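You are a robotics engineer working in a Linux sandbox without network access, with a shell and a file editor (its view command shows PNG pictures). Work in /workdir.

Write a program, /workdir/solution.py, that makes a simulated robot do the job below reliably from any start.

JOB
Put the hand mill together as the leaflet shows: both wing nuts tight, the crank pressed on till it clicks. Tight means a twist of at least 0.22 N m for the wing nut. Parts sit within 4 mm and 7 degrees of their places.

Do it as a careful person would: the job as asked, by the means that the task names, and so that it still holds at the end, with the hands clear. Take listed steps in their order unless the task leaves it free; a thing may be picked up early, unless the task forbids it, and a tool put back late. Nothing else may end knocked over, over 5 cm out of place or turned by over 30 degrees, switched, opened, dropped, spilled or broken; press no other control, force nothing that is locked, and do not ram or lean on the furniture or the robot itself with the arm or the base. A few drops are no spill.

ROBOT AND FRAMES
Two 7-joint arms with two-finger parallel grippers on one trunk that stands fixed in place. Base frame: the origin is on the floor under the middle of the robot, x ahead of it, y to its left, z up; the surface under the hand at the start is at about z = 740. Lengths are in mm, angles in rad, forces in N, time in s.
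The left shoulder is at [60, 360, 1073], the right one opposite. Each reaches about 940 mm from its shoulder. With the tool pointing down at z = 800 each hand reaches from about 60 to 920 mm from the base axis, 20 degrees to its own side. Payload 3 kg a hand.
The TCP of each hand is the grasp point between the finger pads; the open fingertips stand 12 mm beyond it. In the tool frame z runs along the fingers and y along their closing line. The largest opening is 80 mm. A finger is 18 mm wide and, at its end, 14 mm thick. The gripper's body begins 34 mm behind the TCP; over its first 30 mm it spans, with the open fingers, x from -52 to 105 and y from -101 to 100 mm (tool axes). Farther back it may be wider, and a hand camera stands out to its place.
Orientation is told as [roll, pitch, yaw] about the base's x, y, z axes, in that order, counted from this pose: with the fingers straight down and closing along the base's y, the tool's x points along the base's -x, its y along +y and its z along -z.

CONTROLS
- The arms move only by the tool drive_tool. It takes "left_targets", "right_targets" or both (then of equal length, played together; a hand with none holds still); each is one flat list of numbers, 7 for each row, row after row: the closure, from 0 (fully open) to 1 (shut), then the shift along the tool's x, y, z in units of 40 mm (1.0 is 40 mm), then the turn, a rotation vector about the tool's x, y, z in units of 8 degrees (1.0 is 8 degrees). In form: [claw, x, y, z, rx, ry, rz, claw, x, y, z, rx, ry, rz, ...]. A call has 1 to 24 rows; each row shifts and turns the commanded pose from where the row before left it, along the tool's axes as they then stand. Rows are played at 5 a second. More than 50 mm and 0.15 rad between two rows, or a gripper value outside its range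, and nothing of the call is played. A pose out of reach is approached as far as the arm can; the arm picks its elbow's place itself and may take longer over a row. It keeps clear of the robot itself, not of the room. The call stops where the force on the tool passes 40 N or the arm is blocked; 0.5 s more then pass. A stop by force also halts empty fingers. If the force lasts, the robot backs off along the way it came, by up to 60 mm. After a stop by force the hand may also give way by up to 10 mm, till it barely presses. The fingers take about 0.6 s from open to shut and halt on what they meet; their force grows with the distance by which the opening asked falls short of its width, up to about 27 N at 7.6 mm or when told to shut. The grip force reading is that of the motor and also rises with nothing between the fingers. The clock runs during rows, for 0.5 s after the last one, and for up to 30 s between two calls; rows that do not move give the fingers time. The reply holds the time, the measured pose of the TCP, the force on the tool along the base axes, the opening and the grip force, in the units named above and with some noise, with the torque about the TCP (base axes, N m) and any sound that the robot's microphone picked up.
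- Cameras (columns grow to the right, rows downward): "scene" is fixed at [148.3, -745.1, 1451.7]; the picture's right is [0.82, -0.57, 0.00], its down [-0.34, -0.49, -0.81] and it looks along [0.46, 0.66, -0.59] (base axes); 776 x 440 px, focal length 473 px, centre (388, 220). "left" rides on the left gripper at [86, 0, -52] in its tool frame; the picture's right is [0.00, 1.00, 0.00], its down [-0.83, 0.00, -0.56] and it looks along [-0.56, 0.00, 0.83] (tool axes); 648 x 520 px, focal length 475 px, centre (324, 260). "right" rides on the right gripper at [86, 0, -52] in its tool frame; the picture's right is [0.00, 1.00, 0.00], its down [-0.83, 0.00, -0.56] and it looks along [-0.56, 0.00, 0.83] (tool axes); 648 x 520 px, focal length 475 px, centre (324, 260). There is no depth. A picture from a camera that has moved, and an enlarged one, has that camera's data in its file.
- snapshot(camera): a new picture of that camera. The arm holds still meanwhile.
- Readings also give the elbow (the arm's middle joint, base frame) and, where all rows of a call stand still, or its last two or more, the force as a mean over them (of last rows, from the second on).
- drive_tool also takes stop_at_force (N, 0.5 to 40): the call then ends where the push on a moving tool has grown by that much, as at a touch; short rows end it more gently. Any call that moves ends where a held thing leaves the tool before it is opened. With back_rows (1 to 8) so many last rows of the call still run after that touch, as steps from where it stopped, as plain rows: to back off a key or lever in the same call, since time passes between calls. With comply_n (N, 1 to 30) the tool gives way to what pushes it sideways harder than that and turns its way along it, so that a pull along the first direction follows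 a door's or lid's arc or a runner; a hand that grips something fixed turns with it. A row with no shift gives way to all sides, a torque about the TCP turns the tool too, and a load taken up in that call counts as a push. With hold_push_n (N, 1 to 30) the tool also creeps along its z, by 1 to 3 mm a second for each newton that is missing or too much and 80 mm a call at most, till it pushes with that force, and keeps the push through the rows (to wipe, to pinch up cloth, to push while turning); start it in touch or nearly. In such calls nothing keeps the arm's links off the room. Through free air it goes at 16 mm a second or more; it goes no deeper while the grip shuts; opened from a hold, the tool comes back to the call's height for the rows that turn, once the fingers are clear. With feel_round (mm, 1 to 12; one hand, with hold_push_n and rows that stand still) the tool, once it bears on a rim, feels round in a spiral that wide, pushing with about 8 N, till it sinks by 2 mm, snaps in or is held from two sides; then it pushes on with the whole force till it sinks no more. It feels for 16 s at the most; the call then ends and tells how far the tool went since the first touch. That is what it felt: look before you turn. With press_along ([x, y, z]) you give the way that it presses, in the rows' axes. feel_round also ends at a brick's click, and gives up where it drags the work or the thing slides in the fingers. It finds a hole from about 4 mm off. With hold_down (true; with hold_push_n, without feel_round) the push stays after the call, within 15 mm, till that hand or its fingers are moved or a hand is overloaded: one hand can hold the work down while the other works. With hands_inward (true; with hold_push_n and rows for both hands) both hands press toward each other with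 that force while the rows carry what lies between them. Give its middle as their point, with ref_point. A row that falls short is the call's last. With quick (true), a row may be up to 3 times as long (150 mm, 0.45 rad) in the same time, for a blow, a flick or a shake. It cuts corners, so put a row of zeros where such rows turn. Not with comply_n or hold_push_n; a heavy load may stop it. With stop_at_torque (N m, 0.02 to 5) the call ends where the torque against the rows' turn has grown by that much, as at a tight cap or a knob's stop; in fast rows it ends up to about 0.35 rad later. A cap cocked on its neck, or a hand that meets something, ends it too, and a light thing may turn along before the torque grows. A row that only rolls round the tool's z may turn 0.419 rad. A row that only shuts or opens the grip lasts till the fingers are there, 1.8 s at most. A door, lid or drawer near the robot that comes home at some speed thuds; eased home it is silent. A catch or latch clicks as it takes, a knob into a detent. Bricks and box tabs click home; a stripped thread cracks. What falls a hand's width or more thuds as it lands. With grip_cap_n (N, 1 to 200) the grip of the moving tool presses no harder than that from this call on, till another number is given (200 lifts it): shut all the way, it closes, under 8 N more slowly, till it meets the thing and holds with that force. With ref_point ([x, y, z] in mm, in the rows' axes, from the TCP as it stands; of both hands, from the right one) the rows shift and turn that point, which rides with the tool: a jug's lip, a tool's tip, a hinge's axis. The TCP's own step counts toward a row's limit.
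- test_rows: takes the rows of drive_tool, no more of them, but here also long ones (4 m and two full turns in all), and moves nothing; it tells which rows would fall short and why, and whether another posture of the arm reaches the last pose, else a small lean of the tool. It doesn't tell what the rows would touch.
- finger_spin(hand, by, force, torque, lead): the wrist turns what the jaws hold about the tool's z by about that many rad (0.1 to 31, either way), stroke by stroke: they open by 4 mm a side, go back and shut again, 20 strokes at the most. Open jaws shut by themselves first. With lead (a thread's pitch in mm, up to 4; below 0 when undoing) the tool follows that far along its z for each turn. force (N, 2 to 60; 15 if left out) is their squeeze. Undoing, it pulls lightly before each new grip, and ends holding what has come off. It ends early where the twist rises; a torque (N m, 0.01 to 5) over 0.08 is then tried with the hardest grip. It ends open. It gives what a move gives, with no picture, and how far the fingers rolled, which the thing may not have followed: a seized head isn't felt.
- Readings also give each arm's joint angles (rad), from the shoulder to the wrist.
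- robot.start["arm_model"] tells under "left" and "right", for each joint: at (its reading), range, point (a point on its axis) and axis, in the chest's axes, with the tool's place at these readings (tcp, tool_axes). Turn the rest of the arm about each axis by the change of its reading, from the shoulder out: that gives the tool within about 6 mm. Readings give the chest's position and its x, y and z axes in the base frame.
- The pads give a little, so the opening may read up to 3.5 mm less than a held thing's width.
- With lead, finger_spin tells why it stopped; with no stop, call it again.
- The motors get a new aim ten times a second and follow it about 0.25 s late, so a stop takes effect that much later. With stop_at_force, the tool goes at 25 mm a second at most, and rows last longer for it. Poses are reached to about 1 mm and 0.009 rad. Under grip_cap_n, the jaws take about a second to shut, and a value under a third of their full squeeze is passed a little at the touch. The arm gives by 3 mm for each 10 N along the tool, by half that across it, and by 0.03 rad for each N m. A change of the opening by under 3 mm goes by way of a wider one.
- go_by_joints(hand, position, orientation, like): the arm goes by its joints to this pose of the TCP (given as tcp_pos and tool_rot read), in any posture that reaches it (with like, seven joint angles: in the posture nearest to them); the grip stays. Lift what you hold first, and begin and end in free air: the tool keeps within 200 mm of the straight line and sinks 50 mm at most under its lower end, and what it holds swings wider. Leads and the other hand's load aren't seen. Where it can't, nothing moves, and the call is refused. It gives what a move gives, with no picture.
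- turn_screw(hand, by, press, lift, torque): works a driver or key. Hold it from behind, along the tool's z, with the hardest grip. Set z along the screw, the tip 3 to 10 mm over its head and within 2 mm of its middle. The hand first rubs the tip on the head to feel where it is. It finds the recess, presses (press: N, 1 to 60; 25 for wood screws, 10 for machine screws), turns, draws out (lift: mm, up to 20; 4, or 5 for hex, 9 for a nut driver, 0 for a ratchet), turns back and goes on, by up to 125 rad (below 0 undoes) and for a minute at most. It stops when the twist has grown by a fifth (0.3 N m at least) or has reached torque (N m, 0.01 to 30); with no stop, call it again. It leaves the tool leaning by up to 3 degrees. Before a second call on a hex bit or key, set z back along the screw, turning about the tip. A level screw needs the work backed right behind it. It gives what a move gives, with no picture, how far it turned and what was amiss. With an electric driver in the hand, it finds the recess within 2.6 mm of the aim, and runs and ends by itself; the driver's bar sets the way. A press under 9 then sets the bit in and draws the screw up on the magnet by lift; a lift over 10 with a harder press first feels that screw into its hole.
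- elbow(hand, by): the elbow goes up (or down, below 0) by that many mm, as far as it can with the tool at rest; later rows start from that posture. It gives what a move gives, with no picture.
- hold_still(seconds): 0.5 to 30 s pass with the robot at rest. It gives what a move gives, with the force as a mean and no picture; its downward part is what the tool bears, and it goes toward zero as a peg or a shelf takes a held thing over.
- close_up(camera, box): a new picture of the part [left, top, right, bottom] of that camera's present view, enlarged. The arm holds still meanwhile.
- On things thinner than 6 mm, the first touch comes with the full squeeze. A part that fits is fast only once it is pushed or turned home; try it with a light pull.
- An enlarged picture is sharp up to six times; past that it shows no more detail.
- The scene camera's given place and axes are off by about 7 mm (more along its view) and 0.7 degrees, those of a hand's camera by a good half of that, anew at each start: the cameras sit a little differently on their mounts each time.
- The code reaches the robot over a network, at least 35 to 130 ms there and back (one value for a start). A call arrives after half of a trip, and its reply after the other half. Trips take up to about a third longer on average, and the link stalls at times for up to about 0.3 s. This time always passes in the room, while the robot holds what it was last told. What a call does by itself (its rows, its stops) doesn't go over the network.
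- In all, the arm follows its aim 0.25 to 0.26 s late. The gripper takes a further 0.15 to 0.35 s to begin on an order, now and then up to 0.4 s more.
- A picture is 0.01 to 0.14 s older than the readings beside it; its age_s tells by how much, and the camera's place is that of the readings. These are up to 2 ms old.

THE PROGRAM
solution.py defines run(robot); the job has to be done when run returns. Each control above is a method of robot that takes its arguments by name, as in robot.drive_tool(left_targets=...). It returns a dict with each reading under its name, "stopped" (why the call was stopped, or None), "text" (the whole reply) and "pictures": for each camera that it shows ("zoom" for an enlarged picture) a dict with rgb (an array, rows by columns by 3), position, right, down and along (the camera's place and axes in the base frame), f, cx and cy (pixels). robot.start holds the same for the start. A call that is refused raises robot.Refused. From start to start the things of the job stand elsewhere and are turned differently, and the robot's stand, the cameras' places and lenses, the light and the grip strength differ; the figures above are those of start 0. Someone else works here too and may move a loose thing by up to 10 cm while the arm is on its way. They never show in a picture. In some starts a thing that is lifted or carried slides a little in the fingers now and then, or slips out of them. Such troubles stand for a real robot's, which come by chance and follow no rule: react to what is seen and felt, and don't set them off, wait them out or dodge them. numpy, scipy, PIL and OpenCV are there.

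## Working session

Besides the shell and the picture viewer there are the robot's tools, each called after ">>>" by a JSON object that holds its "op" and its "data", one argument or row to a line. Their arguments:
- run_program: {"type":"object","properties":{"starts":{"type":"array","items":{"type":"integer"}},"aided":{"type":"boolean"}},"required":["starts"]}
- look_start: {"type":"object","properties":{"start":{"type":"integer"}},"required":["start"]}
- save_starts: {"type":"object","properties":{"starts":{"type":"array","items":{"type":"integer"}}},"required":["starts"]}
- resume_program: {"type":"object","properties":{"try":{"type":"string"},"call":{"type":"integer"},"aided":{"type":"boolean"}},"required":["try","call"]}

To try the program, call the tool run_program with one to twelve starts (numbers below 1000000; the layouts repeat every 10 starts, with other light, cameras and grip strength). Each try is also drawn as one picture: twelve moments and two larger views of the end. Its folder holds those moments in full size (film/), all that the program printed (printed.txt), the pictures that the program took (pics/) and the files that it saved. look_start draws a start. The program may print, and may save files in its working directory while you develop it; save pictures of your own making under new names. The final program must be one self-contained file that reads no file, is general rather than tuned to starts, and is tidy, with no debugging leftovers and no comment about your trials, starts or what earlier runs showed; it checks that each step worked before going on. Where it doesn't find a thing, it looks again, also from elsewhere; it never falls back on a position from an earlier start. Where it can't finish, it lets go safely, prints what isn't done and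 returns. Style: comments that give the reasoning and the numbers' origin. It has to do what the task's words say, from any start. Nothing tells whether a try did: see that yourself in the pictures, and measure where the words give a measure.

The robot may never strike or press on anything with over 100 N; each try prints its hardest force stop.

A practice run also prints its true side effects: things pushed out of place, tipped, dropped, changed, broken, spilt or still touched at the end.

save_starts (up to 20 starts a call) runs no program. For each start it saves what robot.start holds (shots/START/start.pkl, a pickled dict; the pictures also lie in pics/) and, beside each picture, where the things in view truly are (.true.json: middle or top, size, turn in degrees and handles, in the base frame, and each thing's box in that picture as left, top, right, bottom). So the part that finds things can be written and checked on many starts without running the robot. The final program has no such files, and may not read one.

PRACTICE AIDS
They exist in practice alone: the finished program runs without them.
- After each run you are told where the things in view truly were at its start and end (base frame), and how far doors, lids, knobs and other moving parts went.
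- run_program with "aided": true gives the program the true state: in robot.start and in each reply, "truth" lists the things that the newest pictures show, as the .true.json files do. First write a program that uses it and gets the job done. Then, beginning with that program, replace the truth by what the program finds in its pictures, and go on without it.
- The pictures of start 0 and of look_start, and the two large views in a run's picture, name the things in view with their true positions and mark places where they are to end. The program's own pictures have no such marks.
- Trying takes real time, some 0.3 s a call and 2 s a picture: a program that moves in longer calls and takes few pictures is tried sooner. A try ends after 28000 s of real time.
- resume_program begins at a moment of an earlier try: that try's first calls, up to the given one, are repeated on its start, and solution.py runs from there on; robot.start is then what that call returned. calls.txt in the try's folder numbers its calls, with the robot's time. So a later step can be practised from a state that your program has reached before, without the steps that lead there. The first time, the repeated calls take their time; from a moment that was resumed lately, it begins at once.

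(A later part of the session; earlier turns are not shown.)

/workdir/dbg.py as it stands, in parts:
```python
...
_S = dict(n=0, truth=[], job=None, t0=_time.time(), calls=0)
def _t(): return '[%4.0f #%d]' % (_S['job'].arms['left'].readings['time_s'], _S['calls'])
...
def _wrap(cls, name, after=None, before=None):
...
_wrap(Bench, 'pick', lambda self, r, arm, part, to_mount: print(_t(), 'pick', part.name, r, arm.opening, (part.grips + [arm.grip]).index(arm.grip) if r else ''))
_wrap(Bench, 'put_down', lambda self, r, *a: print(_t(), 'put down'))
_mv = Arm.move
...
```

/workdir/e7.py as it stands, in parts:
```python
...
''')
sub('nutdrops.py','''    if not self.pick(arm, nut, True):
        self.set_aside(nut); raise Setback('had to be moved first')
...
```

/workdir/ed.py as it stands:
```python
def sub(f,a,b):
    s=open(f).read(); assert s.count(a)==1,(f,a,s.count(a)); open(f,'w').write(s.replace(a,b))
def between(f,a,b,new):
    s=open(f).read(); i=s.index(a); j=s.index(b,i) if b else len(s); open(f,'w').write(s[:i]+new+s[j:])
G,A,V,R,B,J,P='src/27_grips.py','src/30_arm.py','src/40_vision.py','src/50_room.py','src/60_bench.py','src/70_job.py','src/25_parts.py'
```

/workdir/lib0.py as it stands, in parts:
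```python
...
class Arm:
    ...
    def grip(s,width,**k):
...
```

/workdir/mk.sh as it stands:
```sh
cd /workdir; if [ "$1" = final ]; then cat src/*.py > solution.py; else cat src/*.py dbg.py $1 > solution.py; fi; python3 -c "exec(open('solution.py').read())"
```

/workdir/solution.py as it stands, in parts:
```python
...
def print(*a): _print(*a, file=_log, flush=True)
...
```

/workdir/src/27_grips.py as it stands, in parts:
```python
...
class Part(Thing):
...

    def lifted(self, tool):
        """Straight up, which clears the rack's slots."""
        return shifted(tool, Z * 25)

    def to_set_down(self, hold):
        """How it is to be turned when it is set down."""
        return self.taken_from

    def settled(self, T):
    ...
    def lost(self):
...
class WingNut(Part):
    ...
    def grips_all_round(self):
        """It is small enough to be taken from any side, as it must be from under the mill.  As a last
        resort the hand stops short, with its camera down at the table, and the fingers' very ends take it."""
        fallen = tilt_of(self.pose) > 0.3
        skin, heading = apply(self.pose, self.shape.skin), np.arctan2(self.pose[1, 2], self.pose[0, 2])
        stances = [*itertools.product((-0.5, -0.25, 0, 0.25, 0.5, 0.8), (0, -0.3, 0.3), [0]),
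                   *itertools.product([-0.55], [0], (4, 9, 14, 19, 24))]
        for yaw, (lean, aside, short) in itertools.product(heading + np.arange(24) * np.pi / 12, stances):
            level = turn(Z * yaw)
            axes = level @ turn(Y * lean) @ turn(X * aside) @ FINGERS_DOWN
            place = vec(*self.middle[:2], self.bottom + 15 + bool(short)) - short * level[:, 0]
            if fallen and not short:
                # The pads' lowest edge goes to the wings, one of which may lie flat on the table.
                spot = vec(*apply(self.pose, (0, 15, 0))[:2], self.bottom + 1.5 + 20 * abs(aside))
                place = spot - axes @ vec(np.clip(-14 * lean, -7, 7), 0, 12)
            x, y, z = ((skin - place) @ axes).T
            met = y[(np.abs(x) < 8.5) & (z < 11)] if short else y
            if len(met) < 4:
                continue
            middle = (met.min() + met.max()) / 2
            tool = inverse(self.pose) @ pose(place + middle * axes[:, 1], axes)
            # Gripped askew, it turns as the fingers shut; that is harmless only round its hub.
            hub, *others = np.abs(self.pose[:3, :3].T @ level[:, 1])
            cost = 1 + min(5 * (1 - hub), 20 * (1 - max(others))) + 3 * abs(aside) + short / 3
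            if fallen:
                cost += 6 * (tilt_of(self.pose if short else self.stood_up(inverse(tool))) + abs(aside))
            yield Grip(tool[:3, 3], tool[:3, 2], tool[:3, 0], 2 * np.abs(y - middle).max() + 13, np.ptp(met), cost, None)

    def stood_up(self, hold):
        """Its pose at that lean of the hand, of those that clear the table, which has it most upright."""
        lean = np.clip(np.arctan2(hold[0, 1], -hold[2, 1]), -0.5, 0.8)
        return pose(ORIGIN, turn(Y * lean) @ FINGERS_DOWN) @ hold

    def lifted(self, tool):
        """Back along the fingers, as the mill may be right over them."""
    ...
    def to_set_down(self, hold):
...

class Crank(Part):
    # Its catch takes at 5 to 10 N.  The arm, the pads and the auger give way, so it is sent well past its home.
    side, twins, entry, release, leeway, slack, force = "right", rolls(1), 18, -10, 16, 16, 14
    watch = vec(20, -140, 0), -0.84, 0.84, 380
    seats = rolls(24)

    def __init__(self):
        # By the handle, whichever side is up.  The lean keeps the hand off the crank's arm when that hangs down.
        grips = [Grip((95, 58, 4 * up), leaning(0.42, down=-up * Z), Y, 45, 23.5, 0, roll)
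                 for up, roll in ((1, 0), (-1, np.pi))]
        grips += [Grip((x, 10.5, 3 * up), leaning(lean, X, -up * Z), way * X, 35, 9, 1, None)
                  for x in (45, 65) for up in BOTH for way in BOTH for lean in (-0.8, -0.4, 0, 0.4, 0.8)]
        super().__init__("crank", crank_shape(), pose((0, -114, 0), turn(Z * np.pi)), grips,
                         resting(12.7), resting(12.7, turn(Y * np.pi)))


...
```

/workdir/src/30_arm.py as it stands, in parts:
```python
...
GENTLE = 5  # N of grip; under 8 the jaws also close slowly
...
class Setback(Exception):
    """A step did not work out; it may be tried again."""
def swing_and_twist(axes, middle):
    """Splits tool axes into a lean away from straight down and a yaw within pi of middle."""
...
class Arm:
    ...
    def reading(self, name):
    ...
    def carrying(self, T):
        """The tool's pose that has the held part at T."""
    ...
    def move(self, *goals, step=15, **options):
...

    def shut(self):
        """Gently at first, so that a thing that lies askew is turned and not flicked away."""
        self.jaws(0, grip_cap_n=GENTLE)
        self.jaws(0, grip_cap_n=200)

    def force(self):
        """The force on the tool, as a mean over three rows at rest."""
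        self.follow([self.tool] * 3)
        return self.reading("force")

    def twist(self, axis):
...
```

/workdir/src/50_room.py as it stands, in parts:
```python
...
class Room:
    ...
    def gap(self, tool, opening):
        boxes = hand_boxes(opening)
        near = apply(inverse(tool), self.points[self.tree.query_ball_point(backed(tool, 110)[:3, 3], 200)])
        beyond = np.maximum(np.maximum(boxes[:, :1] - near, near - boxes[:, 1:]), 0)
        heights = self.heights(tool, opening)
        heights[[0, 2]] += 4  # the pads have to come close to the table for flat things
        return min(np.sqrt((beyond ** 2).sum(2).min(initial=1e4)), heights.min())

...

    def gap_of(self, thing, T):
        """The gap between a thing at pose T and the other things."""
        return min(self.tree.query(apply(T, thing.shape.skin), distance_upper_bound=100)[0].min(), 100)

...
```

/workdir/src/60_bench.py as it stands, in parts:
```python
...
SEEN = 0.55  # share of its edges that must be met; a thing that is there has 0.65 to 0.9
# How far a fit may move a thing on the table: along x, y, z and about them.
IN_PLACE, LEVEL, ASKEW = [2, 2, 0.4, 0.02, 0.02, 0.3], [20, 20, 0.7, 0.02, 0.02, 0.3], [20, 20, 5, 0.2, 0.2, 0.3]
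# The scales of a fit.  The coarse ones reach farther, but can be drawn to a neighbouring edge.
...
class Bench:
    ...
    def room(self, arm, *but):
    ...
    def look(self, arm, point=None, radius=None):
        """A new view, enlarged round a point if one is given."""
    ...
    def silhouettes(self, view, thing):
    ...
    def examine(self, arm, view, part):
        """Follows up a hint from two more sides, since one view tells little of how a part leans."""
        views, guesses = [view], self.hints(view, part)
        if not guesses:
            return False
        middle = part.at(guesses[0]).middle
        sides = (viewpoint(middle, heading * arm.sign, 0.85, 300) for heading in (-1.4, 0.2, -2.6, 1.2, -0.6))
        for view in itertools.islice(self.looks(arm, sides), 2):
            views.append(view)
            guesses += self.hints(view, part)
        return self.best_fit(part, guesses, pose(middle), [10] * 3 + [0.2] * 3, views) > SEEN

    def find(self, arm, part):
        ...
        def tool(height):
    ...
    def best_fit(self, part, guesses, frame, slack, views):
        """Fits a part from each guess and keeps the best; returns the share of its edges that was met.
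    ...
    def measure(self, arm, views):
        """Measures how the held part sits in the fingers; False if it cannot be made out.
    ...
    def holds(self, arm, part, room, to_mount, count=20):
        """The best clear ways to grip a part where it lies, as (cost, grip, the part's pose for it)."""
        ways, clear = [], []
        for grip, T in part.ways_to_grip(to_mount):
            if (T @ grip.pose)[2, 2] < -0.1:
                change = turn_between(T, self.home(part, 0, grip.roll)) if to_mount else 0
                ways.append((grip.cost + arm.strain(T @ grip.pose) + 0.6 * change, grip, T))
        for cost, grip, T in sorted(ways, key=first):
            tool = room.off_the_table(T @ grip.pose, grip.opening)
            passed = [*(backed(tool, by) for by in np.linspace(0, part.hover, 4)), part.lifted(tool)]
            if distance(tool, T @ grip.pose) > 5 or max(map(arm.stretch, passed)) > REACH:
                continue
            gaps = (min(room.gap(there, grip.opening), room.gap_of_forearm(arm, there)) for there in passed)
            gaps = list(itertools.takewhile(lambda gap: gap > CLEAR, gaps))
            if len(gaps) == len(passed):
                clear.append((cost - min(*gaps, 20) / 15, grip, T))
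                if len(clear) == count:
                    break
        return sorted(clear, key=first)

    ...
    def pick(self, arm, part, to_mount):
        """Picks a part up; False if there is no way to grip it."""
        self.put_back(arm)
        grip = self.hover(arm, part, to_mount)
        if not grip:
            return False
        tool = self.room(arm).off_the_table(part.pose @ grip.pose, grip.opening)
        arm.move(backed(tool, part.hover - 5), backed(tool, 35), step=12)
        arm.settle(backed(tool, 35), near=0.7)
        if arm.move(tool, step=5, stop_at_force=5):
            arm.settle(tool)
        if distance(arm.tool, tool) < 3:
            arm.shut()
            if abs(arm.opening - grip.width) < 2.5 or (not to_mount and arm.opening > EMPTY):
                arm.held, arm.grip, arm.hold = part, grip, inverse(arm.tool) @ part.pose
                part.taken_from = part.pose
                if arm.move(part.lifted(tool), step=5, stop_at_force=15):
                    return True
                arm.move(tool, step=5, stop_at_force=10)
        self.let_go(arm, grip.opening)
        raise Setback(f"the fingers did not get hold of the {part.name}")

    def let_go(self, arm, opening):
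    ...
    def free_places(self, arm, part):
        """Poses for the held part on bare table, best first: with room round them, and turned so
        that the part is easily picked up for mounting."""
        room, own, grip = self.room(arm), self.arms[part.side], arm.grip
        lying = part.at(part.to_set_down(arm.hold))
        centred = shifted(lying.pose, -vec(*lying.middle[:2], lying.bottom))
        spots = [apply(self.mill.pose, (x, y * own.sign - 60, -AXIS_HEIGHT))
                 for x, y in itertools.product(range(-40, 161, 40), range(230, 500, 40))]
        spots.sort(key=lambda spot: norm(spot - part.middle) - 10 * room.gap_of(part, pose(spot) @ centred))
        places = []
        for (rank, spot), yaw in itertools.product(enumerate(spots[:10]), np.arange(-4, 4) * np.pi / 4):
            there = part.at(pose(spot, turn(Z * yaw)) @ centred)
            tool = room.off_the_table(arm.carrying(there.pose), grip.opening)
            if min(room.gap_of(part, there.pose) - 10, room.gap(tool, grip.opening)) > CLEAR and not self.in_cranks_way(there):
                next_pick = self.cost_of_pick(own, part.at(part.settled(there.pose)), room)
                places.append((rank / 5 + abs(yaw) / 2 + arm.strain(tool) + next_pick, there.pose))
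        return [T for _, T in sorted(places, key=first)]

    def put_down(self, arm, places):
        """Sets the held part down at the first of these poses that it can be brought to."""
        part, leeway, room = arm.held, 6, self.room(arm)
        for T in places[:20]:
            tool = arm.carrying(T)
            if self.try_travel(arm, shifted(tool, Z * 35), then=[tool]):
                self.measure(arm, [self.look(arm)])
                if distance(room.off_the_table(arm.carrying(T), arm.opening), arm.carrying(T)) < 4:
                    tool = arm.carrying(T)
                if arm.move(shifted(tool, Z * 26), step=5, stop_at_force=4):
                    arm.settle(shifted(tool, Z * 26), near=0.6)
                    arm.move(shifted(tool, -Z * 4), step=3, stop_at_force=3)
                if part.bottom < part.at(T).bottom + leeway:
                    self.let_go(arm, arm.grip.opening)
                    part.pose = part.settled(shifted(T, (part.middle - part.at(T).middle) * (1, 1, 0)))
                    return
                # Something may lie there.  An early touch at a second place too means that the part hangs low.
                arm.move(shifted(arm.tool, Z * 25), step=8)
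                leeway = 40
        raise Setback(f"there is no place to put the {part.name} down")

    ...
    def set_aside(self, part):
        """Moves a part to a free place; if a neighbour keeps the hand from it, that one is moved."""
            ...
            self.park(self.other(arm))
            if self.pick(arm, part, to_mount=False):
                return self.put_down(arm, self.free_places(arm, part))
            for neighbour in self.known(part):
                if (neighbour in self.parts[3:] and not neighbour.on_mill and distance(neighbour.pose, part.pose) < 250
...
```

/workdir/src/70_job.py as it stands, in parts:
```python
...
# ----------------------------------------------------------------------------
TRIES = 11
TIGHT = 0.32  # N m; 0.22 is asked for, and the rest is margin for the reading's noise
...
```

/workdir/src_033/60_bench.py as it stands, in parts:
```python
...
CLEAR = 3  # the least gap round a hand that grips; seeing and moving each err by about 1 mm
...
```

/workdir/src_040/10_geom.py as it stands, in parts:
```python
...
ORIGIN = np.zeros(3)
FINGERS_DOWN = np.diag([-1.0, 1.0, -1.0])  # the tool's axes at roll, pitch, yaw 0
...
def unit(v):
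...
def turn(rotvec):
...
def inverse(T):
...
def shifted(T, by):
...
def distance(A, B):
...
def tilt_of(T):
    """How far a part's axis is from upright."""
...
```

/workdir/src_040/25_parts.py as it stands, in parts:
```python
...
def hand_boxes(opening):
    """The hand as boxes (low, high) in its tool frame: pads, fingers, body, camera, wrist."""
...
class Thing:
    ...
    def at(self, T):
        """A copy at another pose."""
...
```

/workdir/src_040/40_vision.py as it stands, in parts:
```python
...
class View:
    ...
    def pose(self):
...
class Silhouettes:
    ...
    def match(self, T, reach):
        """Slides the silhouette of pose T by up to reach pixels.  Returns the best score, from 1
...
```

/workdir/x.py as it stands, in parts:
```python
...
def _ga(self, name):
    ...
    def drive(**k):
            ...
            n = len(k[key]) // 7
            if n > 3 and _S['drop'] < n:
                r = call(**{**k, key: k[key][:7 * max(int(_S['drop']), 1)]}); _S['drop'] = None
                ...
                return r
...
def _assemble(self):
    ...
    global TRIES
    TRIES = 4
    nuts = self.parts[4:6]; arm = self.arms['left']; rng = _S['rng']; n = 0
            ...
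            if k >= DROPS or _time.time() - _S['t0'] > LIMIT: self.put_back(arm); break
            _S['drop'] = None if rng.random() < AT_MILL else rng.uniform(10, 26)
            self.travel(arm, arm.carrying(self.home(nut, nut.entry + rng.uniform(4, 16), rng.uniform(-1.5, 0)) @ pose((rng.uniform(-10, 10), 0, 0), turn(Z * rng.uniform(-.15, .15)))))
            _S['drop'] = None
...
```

View /workdir/m.jpg

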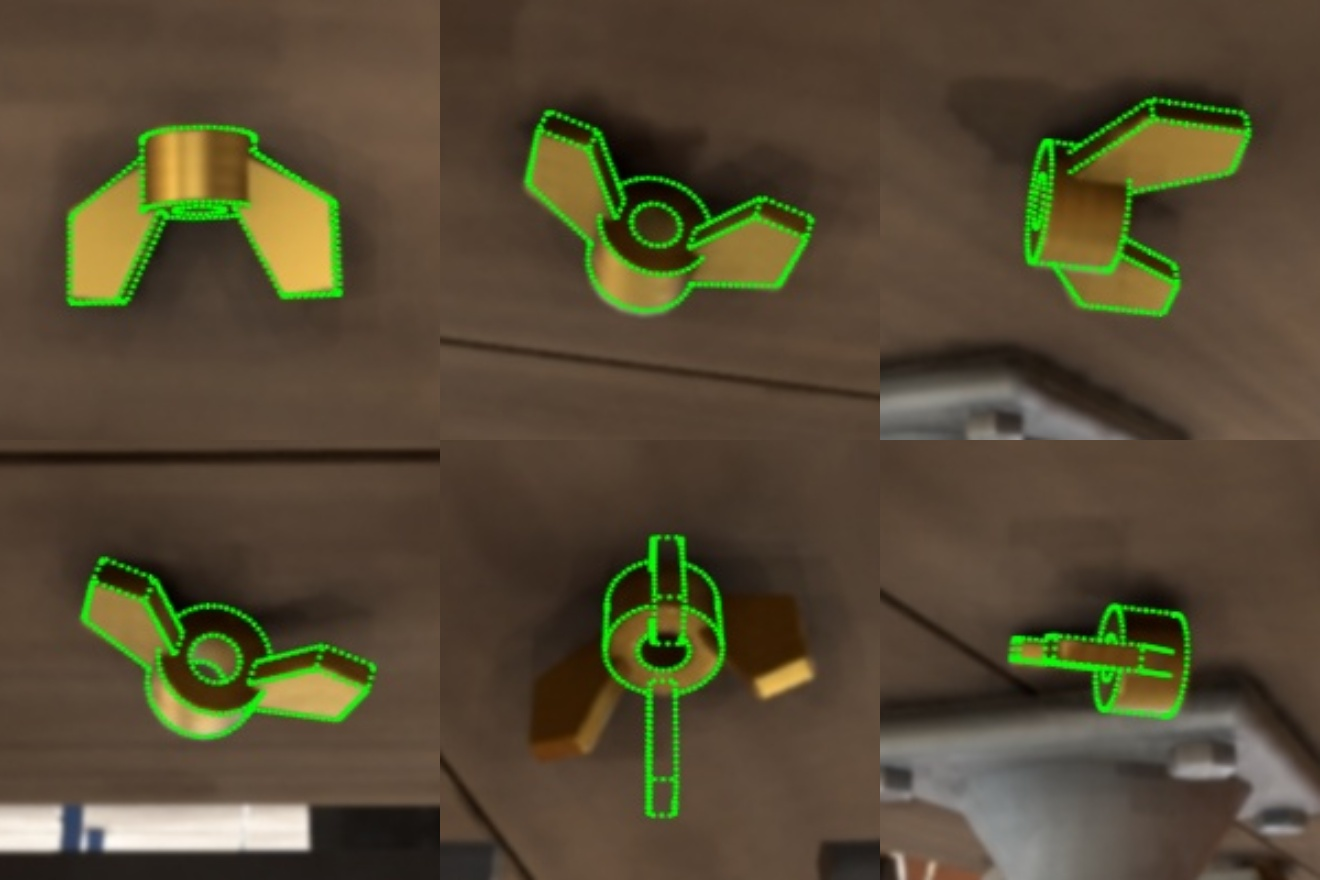

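```bash
cd /workdir && grep -h "felt\|mill \[" runs/042_start*/log.txt | cut -c1-200; sed -n '/saw wing nut \[598.3/,/#324/p' runs/042_start72/log.txt | cut -c1-200 | head; sed -n 295,312p runs/042_start72/calls.txt | tr '\n' ';'; echo; sed -n 467,486p runs/042_start72/calls.txt | tr '\n' ';'; echo;  sed -n 547,560p runs/042_start72/calls.txt | tr '\n' ';'
```

```text
[   0 #0] saw mill [ 643.3 -158.9  834. ] s1.63  1
[  48 #39] felt 0.8 -> 880.2
[  48 #39] mill [ 649.1 -130.   880.2] [1.2 0.1 1.9] e0.82 [array([ 2.1, -2.3,  2.1, -3.3, -0.5,  2.6]), array([ 4.8,  2.4, -1.1, -8.7, -2.3, -4.2])]
[   0 #0] saw mill [646.  -60.6 832.7] s1.62  1
[  47 #39] felt 1.2 -> 880.2
[  47 #39] mill [650.4 -29.8 880.2] [ 0.4 -0.7  1.9] e0.79 [array([-3.1,  0.3,  0.1,  0.5,  1.8,  4.3]), array([ 5.4,  5.2, -3.3, -3.5, -1.5, -2.4])]
[   0 #0] saw mill [ 702.8 -107.9  831.6] s1.58  1
[  49 #39] felt 1.5 -> 880.3
[  49 #39] mill [699.9 -79.7 880.3] [ 0.5 -2.1  3.1] e0.82 [array([ 0.4, -3.3, -2.2,  3.1, -6.4,  1.1]), array([ 1.3,  3.1, -8. ,  4.7,  4. , -2. ])]
[   0 #0] saw mill [ 647.5 -106.6  837.6] s1.64  1
[  52 #40] felt 1.5 -> 880.2
[  52 #40] mill [649.6 -79.8 880.2] [ 2.  -0.7 -0.8] e0.81 [array([ 0.8, -5. , -7.8, -6. , -1.1,  5.6]), array([ 1.5, -0.6,  1.8, -3.9, -2.3,  3. ])]
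[ 355 #295] saw wing nut [598.3  59.5 747. ] s1.74  err[ 0.3 -0.5  0. ] tilt90 36
Trying again: the fingers did not get hold of the wing nut.
[ 373 #307] pick wing nut False 45.8 
[ 375 #312] no wing nut s0.24 37
[ 375 #312] LOST wing nut [598.3  59.5 747. ] [([730.0, 222.0, 751.0], 0, 11.0), ([706.0, 128.0, 747.0], 90, 93.0)]
[ 395 #323] examine wing nut True s1.63 e0.60  [706.3 127.2 746.5] tilt 87  err[ 0.3 -0.8 -0.5] tilt90 [38, 39, 40]
      reach: left hand would fall short: (row 14: joint 1 at its end (1 is at the shoulder); short by 8.0 mm and 0.122 rad;
[ 407 #330] saw wing nut [707.  127.3 746.5] s1.68  err[ 1.  -0.7 -0.5] tilt90 41
[ 420 #338] pick wing nut True 11.1 1
[ 431 #342]  held wing nut e0.67 e0.66  slide [ 8.4 -2.6  1.2] [ 51.9   2.5 296. ] rel [  26.3  126.2 -102. ] [ 227.5 2025.5 1756.5]  err[ 0.6 11.3  3.5] tilt25 [42]
295 355.4 s snapshot;296 356.5 s drive_tool;297 357.2 s drive_tool;298 359.1 s drive_tool;299 359.9 s drive_tool;300 360.8 s drive_tool;301 361.6 s drive_tool;302 362.3 s drive_tool;303 363.1 s drive_tool;304 368.6 s drive_tool;305 369.9 s drive_tool;306 371.0 s drive_tool;307 372.9 s drive_tool;308 373.0 s test_rows;309 373.8 s drive_tool;310 374.4 s test_rows;311 375.1 s drive_tool;312 375.2 s snapshot;
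467 596.8 s snapshot;468 597.8 s drive_tool;469 598.6 s drive_tool;470 599.3 s drive_tool;471 600.1 s drive_tool;472 601.0 s drive_tool;473 602.4 s drive_tool;474 603.7 s drive_tool;475 604.6 s drive_tool;476 605.6 s drive_tool;477 606.3 s drive_tool;478 607.1 s drive_tool;479 607.8 s drive_tool;480 609.8 s drive_tool;481 609.8 s test_rows;482 610.6 s drive_tool;483 611.3 s test_rows;484 612.1 s drive_tool;485 612.1 s snapshot;486 613.4 s drive_tool;
547 706.8 s snapshot;548 707.9 s drive_tool;549 708.6 s drive_tool;550 709.4 s drive_tool;551 710.1 s drive_tool;552 712.3 s drive_tool;553 713.0 s drive_tool;554 713.8 s drive_tool;555 714.5 s drive_tool;556 715.3 s drive_tool;557 716.0 s drive_tool;558 721.6 s drive_tool;559 722.8 s drive_tool;560 724.0 s drive_tool;
```

```bash
cd /workdir && sed -n 330,338p runs/042_start72/calls.txt | tr '\n' ';'; cat > probe.py <<'EOF'
def run(robot):
    from PIL import Image
    def snap(tag):
        r = robot.close_up(camera='left', box=[224, 230, 424, 390])
        Image.fromarray(np.asarray(r['pictures']['zoom']['rgb'])).save('my_%s.png' % tag)
        print(tag, [(t['centre'], t['tilt'], t['yaw']) for t in r.get('truth', []) if 'nut' in t['name']])
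    def jaws(c, **k):
        r = robot.drive_tool(left_targets=[c, 0, 0, 0, 0, 0, 0], **k); print(r['left_opening'], r['left_grasp_force'], r['left_force'], r['left_tcp_pos'], r['left_tool_rot'], r['stopped']); return r
    print(robot.start['left_tcp_pos'], robot.start['left_tool_rot'], robot.start['left_opening'])
    snap('0'); jaws(1, grip_cap_n=5); snap('1'); jaws(1, grip_cap_n=200); snap('2')
EOF
(echo "import numpy as np"; cat probe.py) > solution.py
```

```text
330 406.9 s snapshot;331 407.9 s drive_tool;332 408.7 s drive_tool;333 409.4 s drive_tool;334 410.2 s drive_tool;335 412.3 s drive_tool;336 417.9 s drive_tool;337 419.1 s drive_tool;338 420.4 s drive_tool;
```

>>> {"op": "resume_program", "data": {
  "try": "042_start72",
  "call": 303,
  "aided": true
}}

```text
start 72: the program ran to its end; ended at 370 s after 5 calls; force stops 0; side effects: none; picture: runs/043_start72/film.png
truly, at the start (base frame, mm): mill auger middle [611.0, 302.0, 758.0], turned -32.0 degrees; eared grinding plate middle [910.0, 278.0, 787.0], turned 0.0 degrees; hubbed grinding plate middle [910.0, 353.0, 786.0], turned 121.0 degrees; mill bridge middle [746.0, 64.0, 750.0], turned 96.0 degrees; mill hopper middle [809.0, -251.0, 782.0], turned 15.0 degrees; wing nut middle [717.0, 133.0, 751.0], turned 10.0 degrees; wing nut middle [593.0, 109.0, 751.0], turned -99.0 degrees; mill crank middle [589.0, -306.0, 752.0], turned 177.0 degrees
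truly, at the end (base frame, mm): mill auger middle [650.0, -79.0, 879.0], turned 2.0 degrees; eared grinding plate middle [650.0, -26.0, 879.0], turned 83.0 degrees; hubbed grinding plate middle [650.0, -9.0, 878.0], turned 0.0 degrees; mill bridge middle [650.0, -2.0, 879.0], turned 90.0 degrees; mill hopper middle [809.0, -251.0, 782.0], turned 15.0 degrees; wing nut middle [730.0, 222.0, 751.0], turned 11.0 degrees; wing nut middle [700.0, 56.0, 746.0], turned -162.0 degrees; mill crank middle [589.0, -306.0, 752.0], turned 177.0 degrees
[590.2, 58.1, 757.6] [-0.028, 0.799, -3.068] 45.8
0 [([730.0, 222.0, 751.0], 0, 11.0), ([598.0, 60.0, 747.0], 90, 95.0)]
27.0 3.8 [0.0, 0.0, 6.5] [590.6, 58.2, 760.4] [-0.028, 0.805, -3.07] None
1 [([730.0, 222.0, 751.0], 0, 11.0), ([598.0, 63.0, 748.0], 90, 96.0)]
0.2 21.7 [-0.7, -0.4, 0.3] [590.1, 58.8, 757.7] [-0.028, 0.805, -3.07] None
2 [([730.0, 222.0, 751.0], 0, 11.0), ([700.0, 56.0, 746.0], 115, -162.0)]
```

```bash
cd /workdir && python3 mont.py m.jpg 3 1500 runs/043_start72/my_0.png runs/043_start72/my_1.png runs/043_start72/my_2.png
```

```text
(no output)
```

View /workdir/m.jpg

```text
read_image /workdir/m.jpg failed: ret.returncode=1, ret.stderr=b'convert: the picture is 4500x1203 pixels; each side may be at most 4096\n'
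```

```bash
cd /workdir && python3 mont.py m.jpg 3 500 runs/043_start72/my_0.png runs/043_start72/my_1.png runs/043_start72/my_2.png
```

```text
(no output)
```

View /workdir/m.jpg

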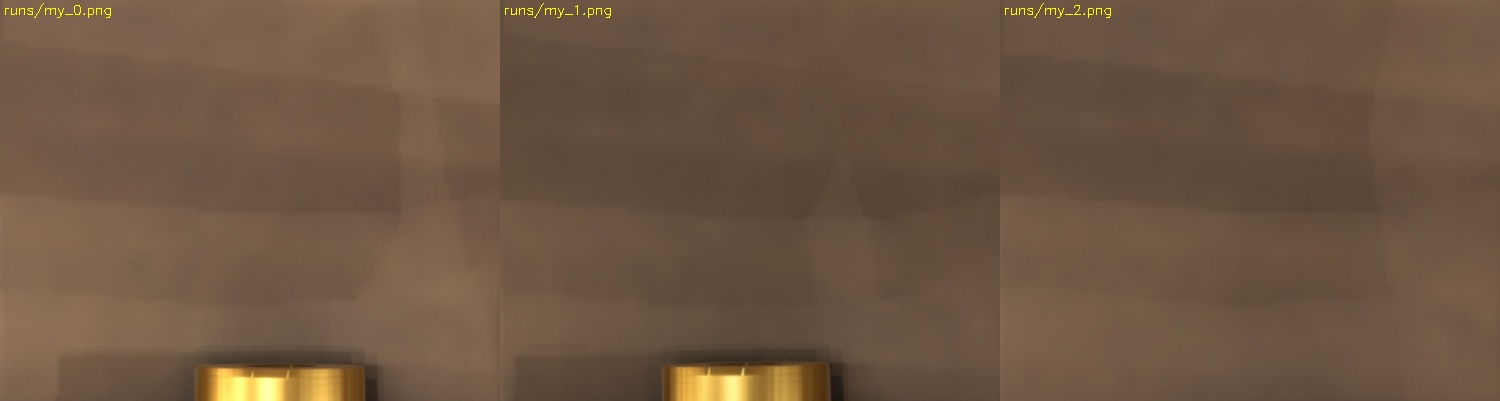

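```bash
cd /workdir && cat > e9.py <<'EOF'
from ed import *
# A
between(R,'''        heights = self.heights(tool, opening)
        heights[[0, 2]]''','''    def gap_of(self''','''        return min(np.sqrt((beyond ** 2).sum(2).min(initial=1e4)), self.height(tool, opening))

    def height(self, tool, opening):
        """Of the hand over the table.  The pads count 2.5 mm more: for flat things they have to come closer."""
        heights = tool[2, 3] - self.table + (hand_boxes(opening) * tool[2, :3]).min(1).sum(1)
        heights[[0, 2]] += 2.5
        return heights.min()

    def off_the_table(self, tool, opening):
        """The tool's pose, raised if need be till the hand is just clear of the table."""
        return shifted(tool, Z * max(CLEAR + 0.2 - self.height(tool, opening), 0))

''')
# B
sub(G,'''(-0.5, -0.25, 0, 0.25, 0.5, 0.8), (0, -0.3, 0.3), [0])''','''(-0.55, -0.25, 0, 0.25, 0.5, 0.85), (0, -0.3, 0.3), [0])''')
sub(G,'''self.bottom + 1.5 + 20 * abs(aside))''','''self.bottom + 0.5 + 20 * abs(aside))''')
sub(G,'''                cost += 6 * (tilt_of(self.pose if short else self.stood_up(inverse(tool))) + abs(aside))
''','''                left = tilt_of(self.pose if short else self.to_set_down(inverse(tool), self.pose))
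                cost += 6 * (max(left, 0.4) + abs(aside))
''')
between(G,'''    def stood_up(self, hold):''','''    def lifted(self, tool):
        """Back along''','')
between(G,'''    def to_set_down(self, hold):
        T = self.stood_up''','''

class Crank''','''    def to_set_down(self, hold, lay):
        """As upright as the table lets the hand lean it, if that tips it over to a better rest."""
        lean = np.clip(np.arctan2(hold[0, 1], -hold[2, 1]), -0.64, 0.95)
        stood = pose(ORIGIN, turn(Y * lean) @ FINGERS_DOWN) @ hold
        return stood if self.tilt_at_rest(stood) < tilt_of(lay) - 0.55 else lay

    def tilt_at_rest(self, T):
        """Its weight, 9 mm up over a hub of radius 7.5, rights it from a tilt of up to 0.65.
        Else it comes to lie on its hub's side, or on its wings' sides or tips."""
        return 0 if tilt_of(T) < 0.65 else min((np.pi / 2, 2.04, np.pi), key=lambda tilt: abs(tilt - tilt_of(T)))

    def settled(self, T):
        tipping = unit(np.cross(T[:3, 1], Z)) * (tilt_of(T) - self.tilt_at_rest(T))
        tipped = pose(T[:3, 3], turn(tipping) @ T[:3, :3])
        return shifted(tipped, Z * (self.at(T).bottom - self.at(tipped).bottom))
''')
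sub(G,'''    def to_set_down(self, hold):
        """How it is to be turned when it is set down."""
        return self.taken_from
''','''    def to_set_down(self, hold, lay):
        """How it is to be turned when it is set down: as it lay before."""
        return lay
''')
sub(B,'part.to_set_down(arm.hold)','part.to_set_down(arm.hold, part.taken_from)')
# C
sub(B,'''IN_PLACE, LEVEL, ASKEW = [2, 2, 0.4, 0.02, 0.02, 0.3], [20, 20, 0.7, 0.02, 0.02, 0.3], [20, 20, 5, 0.2, 0.2, 0.3]''',
'''IN_PLACE, LEVEL, ASKEW = [2, 2, 0.4, 0.002, 0.002, 0.3], [20, 20, 0.7, 0.02, 0.02, 0.3], [20, 20, 5, 0.2, 0.2, 0.3]''')
sub(B,'''T @ grip.pose) > 5 or''','''T @ grip.pose) > 5.5 or''')
# D
between(A,'''    def shut(self):''','''    def force(self)''','''    def shut(self):
        """Gently at first, so that a thing that lies askew is turned and not flicked away.  False if
        that lifts the hand: then a finger has ridden up on the thing."""
        self.jaws(0, grip_cap_n=GENTLE)
        if self.reading("force")[2] > 3.5:
            return False
        self.jaws(0, grip_cap_n=200)
        return True

''')
sub(B,'''        if distance(arm.tool, tool) < 3:
            arm.shut()
            if abs''','''        if distance(arm.tool, tool) < 3 and arm.shut():
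            if abs''')
sub(B,'''        self.let_go(arm, grip.opening)
        raise Setback(f"the fingers did not''','''        self.let_go(arm, grip.opening)
        part.lost()
        raise Setback(f"the fingers did not''')
# E, F
sub(B,'''                    arm.move(shifted(tool, -Z * 4), step=3, stop_at_force=3)
''','''                    arm.move(room.off_the_table(shifted(tool, -Z * 4), arm.opening), step=3, stop_at_force=3)
''')
sub(B,'''            tool = arm.carrying(T)
            if self.try_travel''','''            tool = room.off_the_table(arm.carrying(T), arm.opening)
            if self.try_travel''')
sub(B,'''            if self.pick(arm, part, to_mount=False):
                return''','''            if self.pick(arm, part, to_mount=False):
                self.measure(arm, [self.look(arm)])
                return''')
# G
sub(B,'''        return self.best_fit(part, guesses, pose(middle), [10] * 3 + [0.2] * 3, views) > SEEN
''','''        if self.best_fit(part, guesses, pose(middle), [10] * 3 + [0.2] * 3, views) > SEEN:
            # Among the rack's slots edges can be met by chance, but not in the right colour.
            if max(self.silhouettes(view, part).match(part.pose, 2)[0] for view in views) < 0.4:
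                part.pose = None
        return part.pose is not None
''')
sub('dbg.py','''_wrap(Bench, 'put_down',''','''def _shut(self, r):
    if not r or isinstance(_S['picking'], WingNut) and tilt_of(_S['picking'].pose) > .3:
        l, y = swing_and_twist(self.tool[:3, :3], 0); print(_t(), '   shut', r, 'lean', 100 * (turn(-Z * y) @ l)[:2], 'h %.1f' % (_S['job'].room(self).height(self.tool, self.opening) - 2.5), 'F', self.reading('force'), self.opening, 'want %.1f cost %.1f' % (_S['grip'].width, _S['grip'].cost))
_wrap(Arm, 'shut', _shut)
_wrap(Bench, 'hover', lambda self, r, arm, part, m: _S.update(picking=part, grip=r))
_wrap(Bench, 'put_down',''')
EOF
python3 e9.py && sed -n '/def put_down/,/def put_back/p' src/60_bench.py && python3 t7.py
```

```text
    def put_down(self, arm, places):
        """Sets the held part down at the first of these poses that it can be brought to."""
        part, leeway, room = arm.held, 6, self.room(arm)
        for T in places[:20]:
            tool = room.off_the_table(arm.carrying(T), arm.opening)
            if self.try_travel(arm, shifted(tool, Z * 35), then=[tool]):
                self.measure(arm, [self.look(arm)])
                if distance(room.off_the_table(arm.carrying(T), arm.opening), arm.carrying(T)) < 4:
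                    tool = arm.carrying(T)
                if arm.move(shifted(tool, Z * 26), step=5, stop_at_force=4):
                    arm.settle(shifted(tool, Z * 26), near=0.6)
                    arm.move(room.off_the_table(shifted(tool, -Z * 4), arm.opening), step=3, stop_at_force=3)
                if part.bottom < part.at(T).bottom + leeway:
                    self.let_go(arm, arm.grip.opening)
                    part.pose = part.settled(shifted(T, (part.middle - part.at(T).middle) * (1, 1, 0)))
                    return
                # Something may lie there.  An early touch at a second place too means that the part hangs low.
                arm.move(shifted(arm.tool, Z * 25), step=8)
                leeway = 40
        raise Setback(f"there is no place to put the {part.name} down")

    def put_back(self, arm):
0 auger:3/g1; eared:2/g0*t0; hubbe:3/g0*t0; bridg:6/g0; wing :2/g0; wing :2/g0; crank:1/g1; hoppe:20/g0
1 auger:3/g1; eared:2/g0*t0; hubbe:2/g0*t0; bridg:5/g0; wing :1/g0; wing :0/g- WAY(18) ->33 [610.  80.] 1.2s; crank:0/g- WAY(9) ->76 [ 610. -500.] 0.3s; hoppe:20/g0
2 auger:3/g1; eared:3/g0*t0; hubbe:3/g0*t0; bridg:4/g1; wing :0/g- WAY(20) ->76 [730. 220.] 1.0s; wing :1/g0; crank:1/g1; hoppe:20/g0
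3 auger:3/g1; eared:3/g0*t0; hubbe:2/g0*t0; bridg:4/g0; wing :0/g- WAY(20) ->67 [690. 300.] 0.9s; wing :0/g-; crank:1/g1; hoppe:20/g0
4 auger:3/g1; eared:2/g0*t0; hubbe:2/g0*t0; bridg:6/g0; wing :2/g0; wing :2/g0; crank:1/g1; hoppe:20/g0 WAY(20) ->80 [ 610. -620.] 1.0s
5 auger:3/g1; eared:3/g0*t0; hubbe:3/g0*t0; bridg:6/g0; wing :0/g-; wing :2/g0; crank:1/g1; hoppe:20/g0
6 auger:3/g1; eared:2/g0*t0; hubbe:2/g0*t0; bridg:3/g0; wing :2/g0; wing :2/g0; crank:1/g1; hoppe:17/g0
7 auger:3/g1; eared:3/g0*t0; hubbe:3/g0*t0; bridg:6/g0; wing :2/g0; wing :0/g- WAY(20) ->64 [730. 300.] 0.8s; crank:1/g1; hoppe:20/g0
8 auger:3/g1; eared:3/g0*t0; hubbe:2/g0*t0; bridg:6/g0; wing :2/g0; wing :2/g0; crank:1/g1; hoppe:20/g0
9 auger:3/g1; eared:3/g0*t0; hubbe:3/g0*t0; bridg:6/g0; wing :0/g- WAY(14) ->38 [730. 400.] 0.6s; wing :1/g0; crank:1/g1; hoppe:20/g0
```

```bash
cd /workdir && python3 - <<'EOF'
from ed import *
sub('nutdrops.py',"if n > 3 and _S['drop'] < n:","if n > 3 and _S['drop'] < n - 7:")
sub('nutdrops.py',"rng.uniform(10, 26)","rng.uniform(8, 20)")
sub('nutdrops.py',"nut.entry + rng.uniform(4, 16)","nut.entry + rng.uniform(8, 16)")
sub('nutdrops.py',"TRIES = 4","TRIES = 6")
sub(J,"TRIES = 11","TRIES = 15")
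EOF
(echo "DROPS=8; AT_MILL=0.3; LIMIT=1500"; cat nutdrops.py) > x.py; sh mk.sh x.py
```

```text
(no output)
```

>>> {"op": "run_program", "data": {
  "starts": [70,72,73,78],
  "aided": true
}}

```text
start 70: the program ran to its end; ended at 1392 s after 1017 calls; force stops 0; side effects: mill nut2 on the floor; picture: runs/044_start70/film.png
truly, at the start (base frame, mm): mill auger middle [566.0, 243.0, 758.0], turned -13.0 degrees; eared grinding plate middle [910.0, 178.0, 787.0], turned 0.0 degrees; hubbed grinding plate middle [910.0, 253.0, 786.0], turned 121.0 degrees; mill bridge middle [684.0, 26.0, 750.0], turned 73.0 degrees; mill hopper middle [820.0, -364.0, 782.0], turned 80.0 degrees; wing nut middle [842.0, 361.0, 751.0], turned -107.0 degrees; wing nut middle [671.0, 304.0, 751.0], turned -131.0 degrees; mill crank middle [660.0, -440.0, 752.0], turned 153.0 degrees
truly, at the end (base frame, mm): mill auger middle [650.0, -179.0, 879.0], turned 178.0 degrees; eared grinding plate middle [650.0, -126.0, 879.0], turned 89.0 degrees; hubbed grinding plate middle [650.0, -109.0, 878.0], turned 180.0 degrees; mill bridge middle [650.0, -102.0, 879.0], turned 90.0 degrees; mill hopper middle [820.0, -364.0, 782.0], turned 80.0 degrees; wing nut middle [840.0, 361.0, 751.0], turned -108.0 degrees; mill crank middle [660.0, -440.0, 752.0], turned 153.0 degrees
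Trying again: the bridge slipped out of the fingers.
Trying again: the fingers did not get hold of the wing nut.
Trying again: the wing nut slipped out of the fingers.
Trying again: the wing nut slipped out of the fingers.
Trying again: the wing nut is not to be seen.
Trying again: the wing nut lies where it cannot be gripped.
Trying again: the wing nut lies where it cannot be gripped.
Trying again: the wing nut lies where it cannot be gripped.
Trying again: the wing nut lies where it cannot be gripped.
Not done: wing nut, wing nut, crank, hopper

start 72: the program ran to its end; ended at 1084 s after 844 calls; force stops 0; side effects: none; picture: runs/044_start72/film.png
truly, at the start (base frame, mm): mill auger middle [611.0, 302.0, 758.0], turned -32.0 degrees; eared grinding plate middle [910.0, 278.0, 787.0], turned 0.0 degrees; hubbed grinding plate middle [910.0, 353.0, 786.0], turned 121.0 degrees; mill bridge middle [746.0, 64.0, 750.0], turned 96.0 degrees; mill hopper middle [809.0, -251.0, 782.0], turned 15.0 degrees; wing nut middle [717.0, 133.0, 751.0], turned 10.0 degrees; wing nut middle [593.0, 109.0, 751.0], turned -99.0 degrees; mill crank middle [589.0, -306.0, 752.0], turned 177.0 degrees
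truly, at the end (base frame, mm): eared grinding plate middle [650.0, -26.0, 879.0], turned 85.0 degrees; hubbed grinding plate middle [650.0, -9.0, 878.0], turned 180.0 degrees; mill bridge middle [650.0, -2.0, 879.0], turned 90.0 degrees; mill hopper middle [809.0, -251.0, 782.0], turned 15.0 degrees; wing nut middle [730.0, 221.0, 751.0], turned 11.0 degrees; wing nut middle [610.0, 139.0, 751.0], turned 62.0 degrees; mill crank middle [589.0, -306.0, 752.0], turned 177.0 degrees
Trying again: the wing nut slipped out of the fingers.
Not done: wing nut, wing nut, crank, hopper

start 73: the program ran to its end; ended at 1159 s after 850 calls; force stops 0; side effects: none; picture: runs/044_start73/film.png
truly, at the start (base frame, mm): mill auger middle [570.0, 293.0, 758.0], turned -6.0 degrees; eared grinding plate middle [910.0, 278.0, 787.0], turned 0.0 degrees; hubbed grinding plate middle [910.0, 353.0, 786.0], turned 121.0 degrees; mill bridge middle [745.0, 165.0, 750.0], turned 80.0 degrees; mill hopper middle [735.0, -197.0, 782.0], turned 38.0 degrees; wing nut middle [680.0, 86.0, 751.0], turned 167.0 degrees; wing nut middle [794.0, 376.0, 751.0], turned 69.0 degrees; mill crank middle [694.0, -396.0, 752.0], turned 162.0 degrees
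truly, at the end (base frame, mm): eared grinding plate middle [650.0, -26.0, 879.0], turned 93.0 degrees; hubbed grinding plate middle [650.0, -9.0, 878.0], turned 8.0 degrees; mill bridge middle [650.0, -2.0, 879.0], turned 90.0 degrees; mill hopper middle [735.0, -197.0, 782.0], turned 38.0 degrees; wing nut middle [608.0, 141.0, 751.0], turned -106.0 degrees; wing nut middle [794.0, 376.0, 751.0], turned 69.0 degrees; mill crank middle [694.0, -396.0, 752.0], turned 162.0 degrees
Trying again: the fingers did not get hold of the wing nut.
Trying again: the fingers did not get hold of the wing nut.
Not done: wing nut, wing nut, crank, hopper

start 78: the program ran to its end; ended at 1320 s after 923 calls; force stops 0; side effects: none; picture: runs/044_start78/film.png
truly, at the start (base frame, mm): mill auger middle [678.0, 280.0, 758.0], turned -6.0 degrees; eared grinding plate middle [910.0, 228.0, 787.0], turned 0.0 degrees; hubbed grinding plate middle [910.0, 303.0, 786.0], turned 121.0 degrees; mill bridge middle [622.0, 72.0, 750.0], turned 84.0 degrees; mill hopper middle [813.0, -296.0, 782.0], turned 100.0 degrees; wing nut middle [794.0, 122.0, 751.0], turned 151.0 degrees; wing nut middle [782.0, 301.0, 751.0], turned 12.0 degrees; mill crank middle [631.0, -345.0, 752.0], turned 173.0 degrees
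truly, at the end (base frame, mm): mill auger middle [650.0, -129.0, 879.0], turned 3.0 degrees; eared grinding plate middle [650.0, -76.0, 879.0], turned 105.0 degrees; hubbed grinding plate middle [650.0, -59.0, 878.0], turned 1.0 degrees; mill bridge middle [650.0, -52.0, 879.0], turned 90.0 degrees; mill hopper middle [813.0, -296.0, 782.0], turned 100.0 degrees; wing nut middle [650.0, 90.0, 751.0], turned 131.0 degrees; wing nut middle [517.0, 6.0, 746.0], turned -27.0 degrees; mill crank middle [631.0, -345.0, 752.0], turned 173.0 degrees
Trying again: the fingers did not get hold of the wing nut.
Trying again: the wing nut lies where it cannot be gripped.
Trying again: the wing nut lies where it cannot be gripped.
Trying again: the wing nut lies where it cannot be gripped.
Trying again: the wing nut lies where it cannot be gripped.
Trying again: the fingers did not get hold of the wing nut.
Trying again: the wing nut slipped out of the fingers.
Not done: wing nut, wing nut, crank, hopper
```

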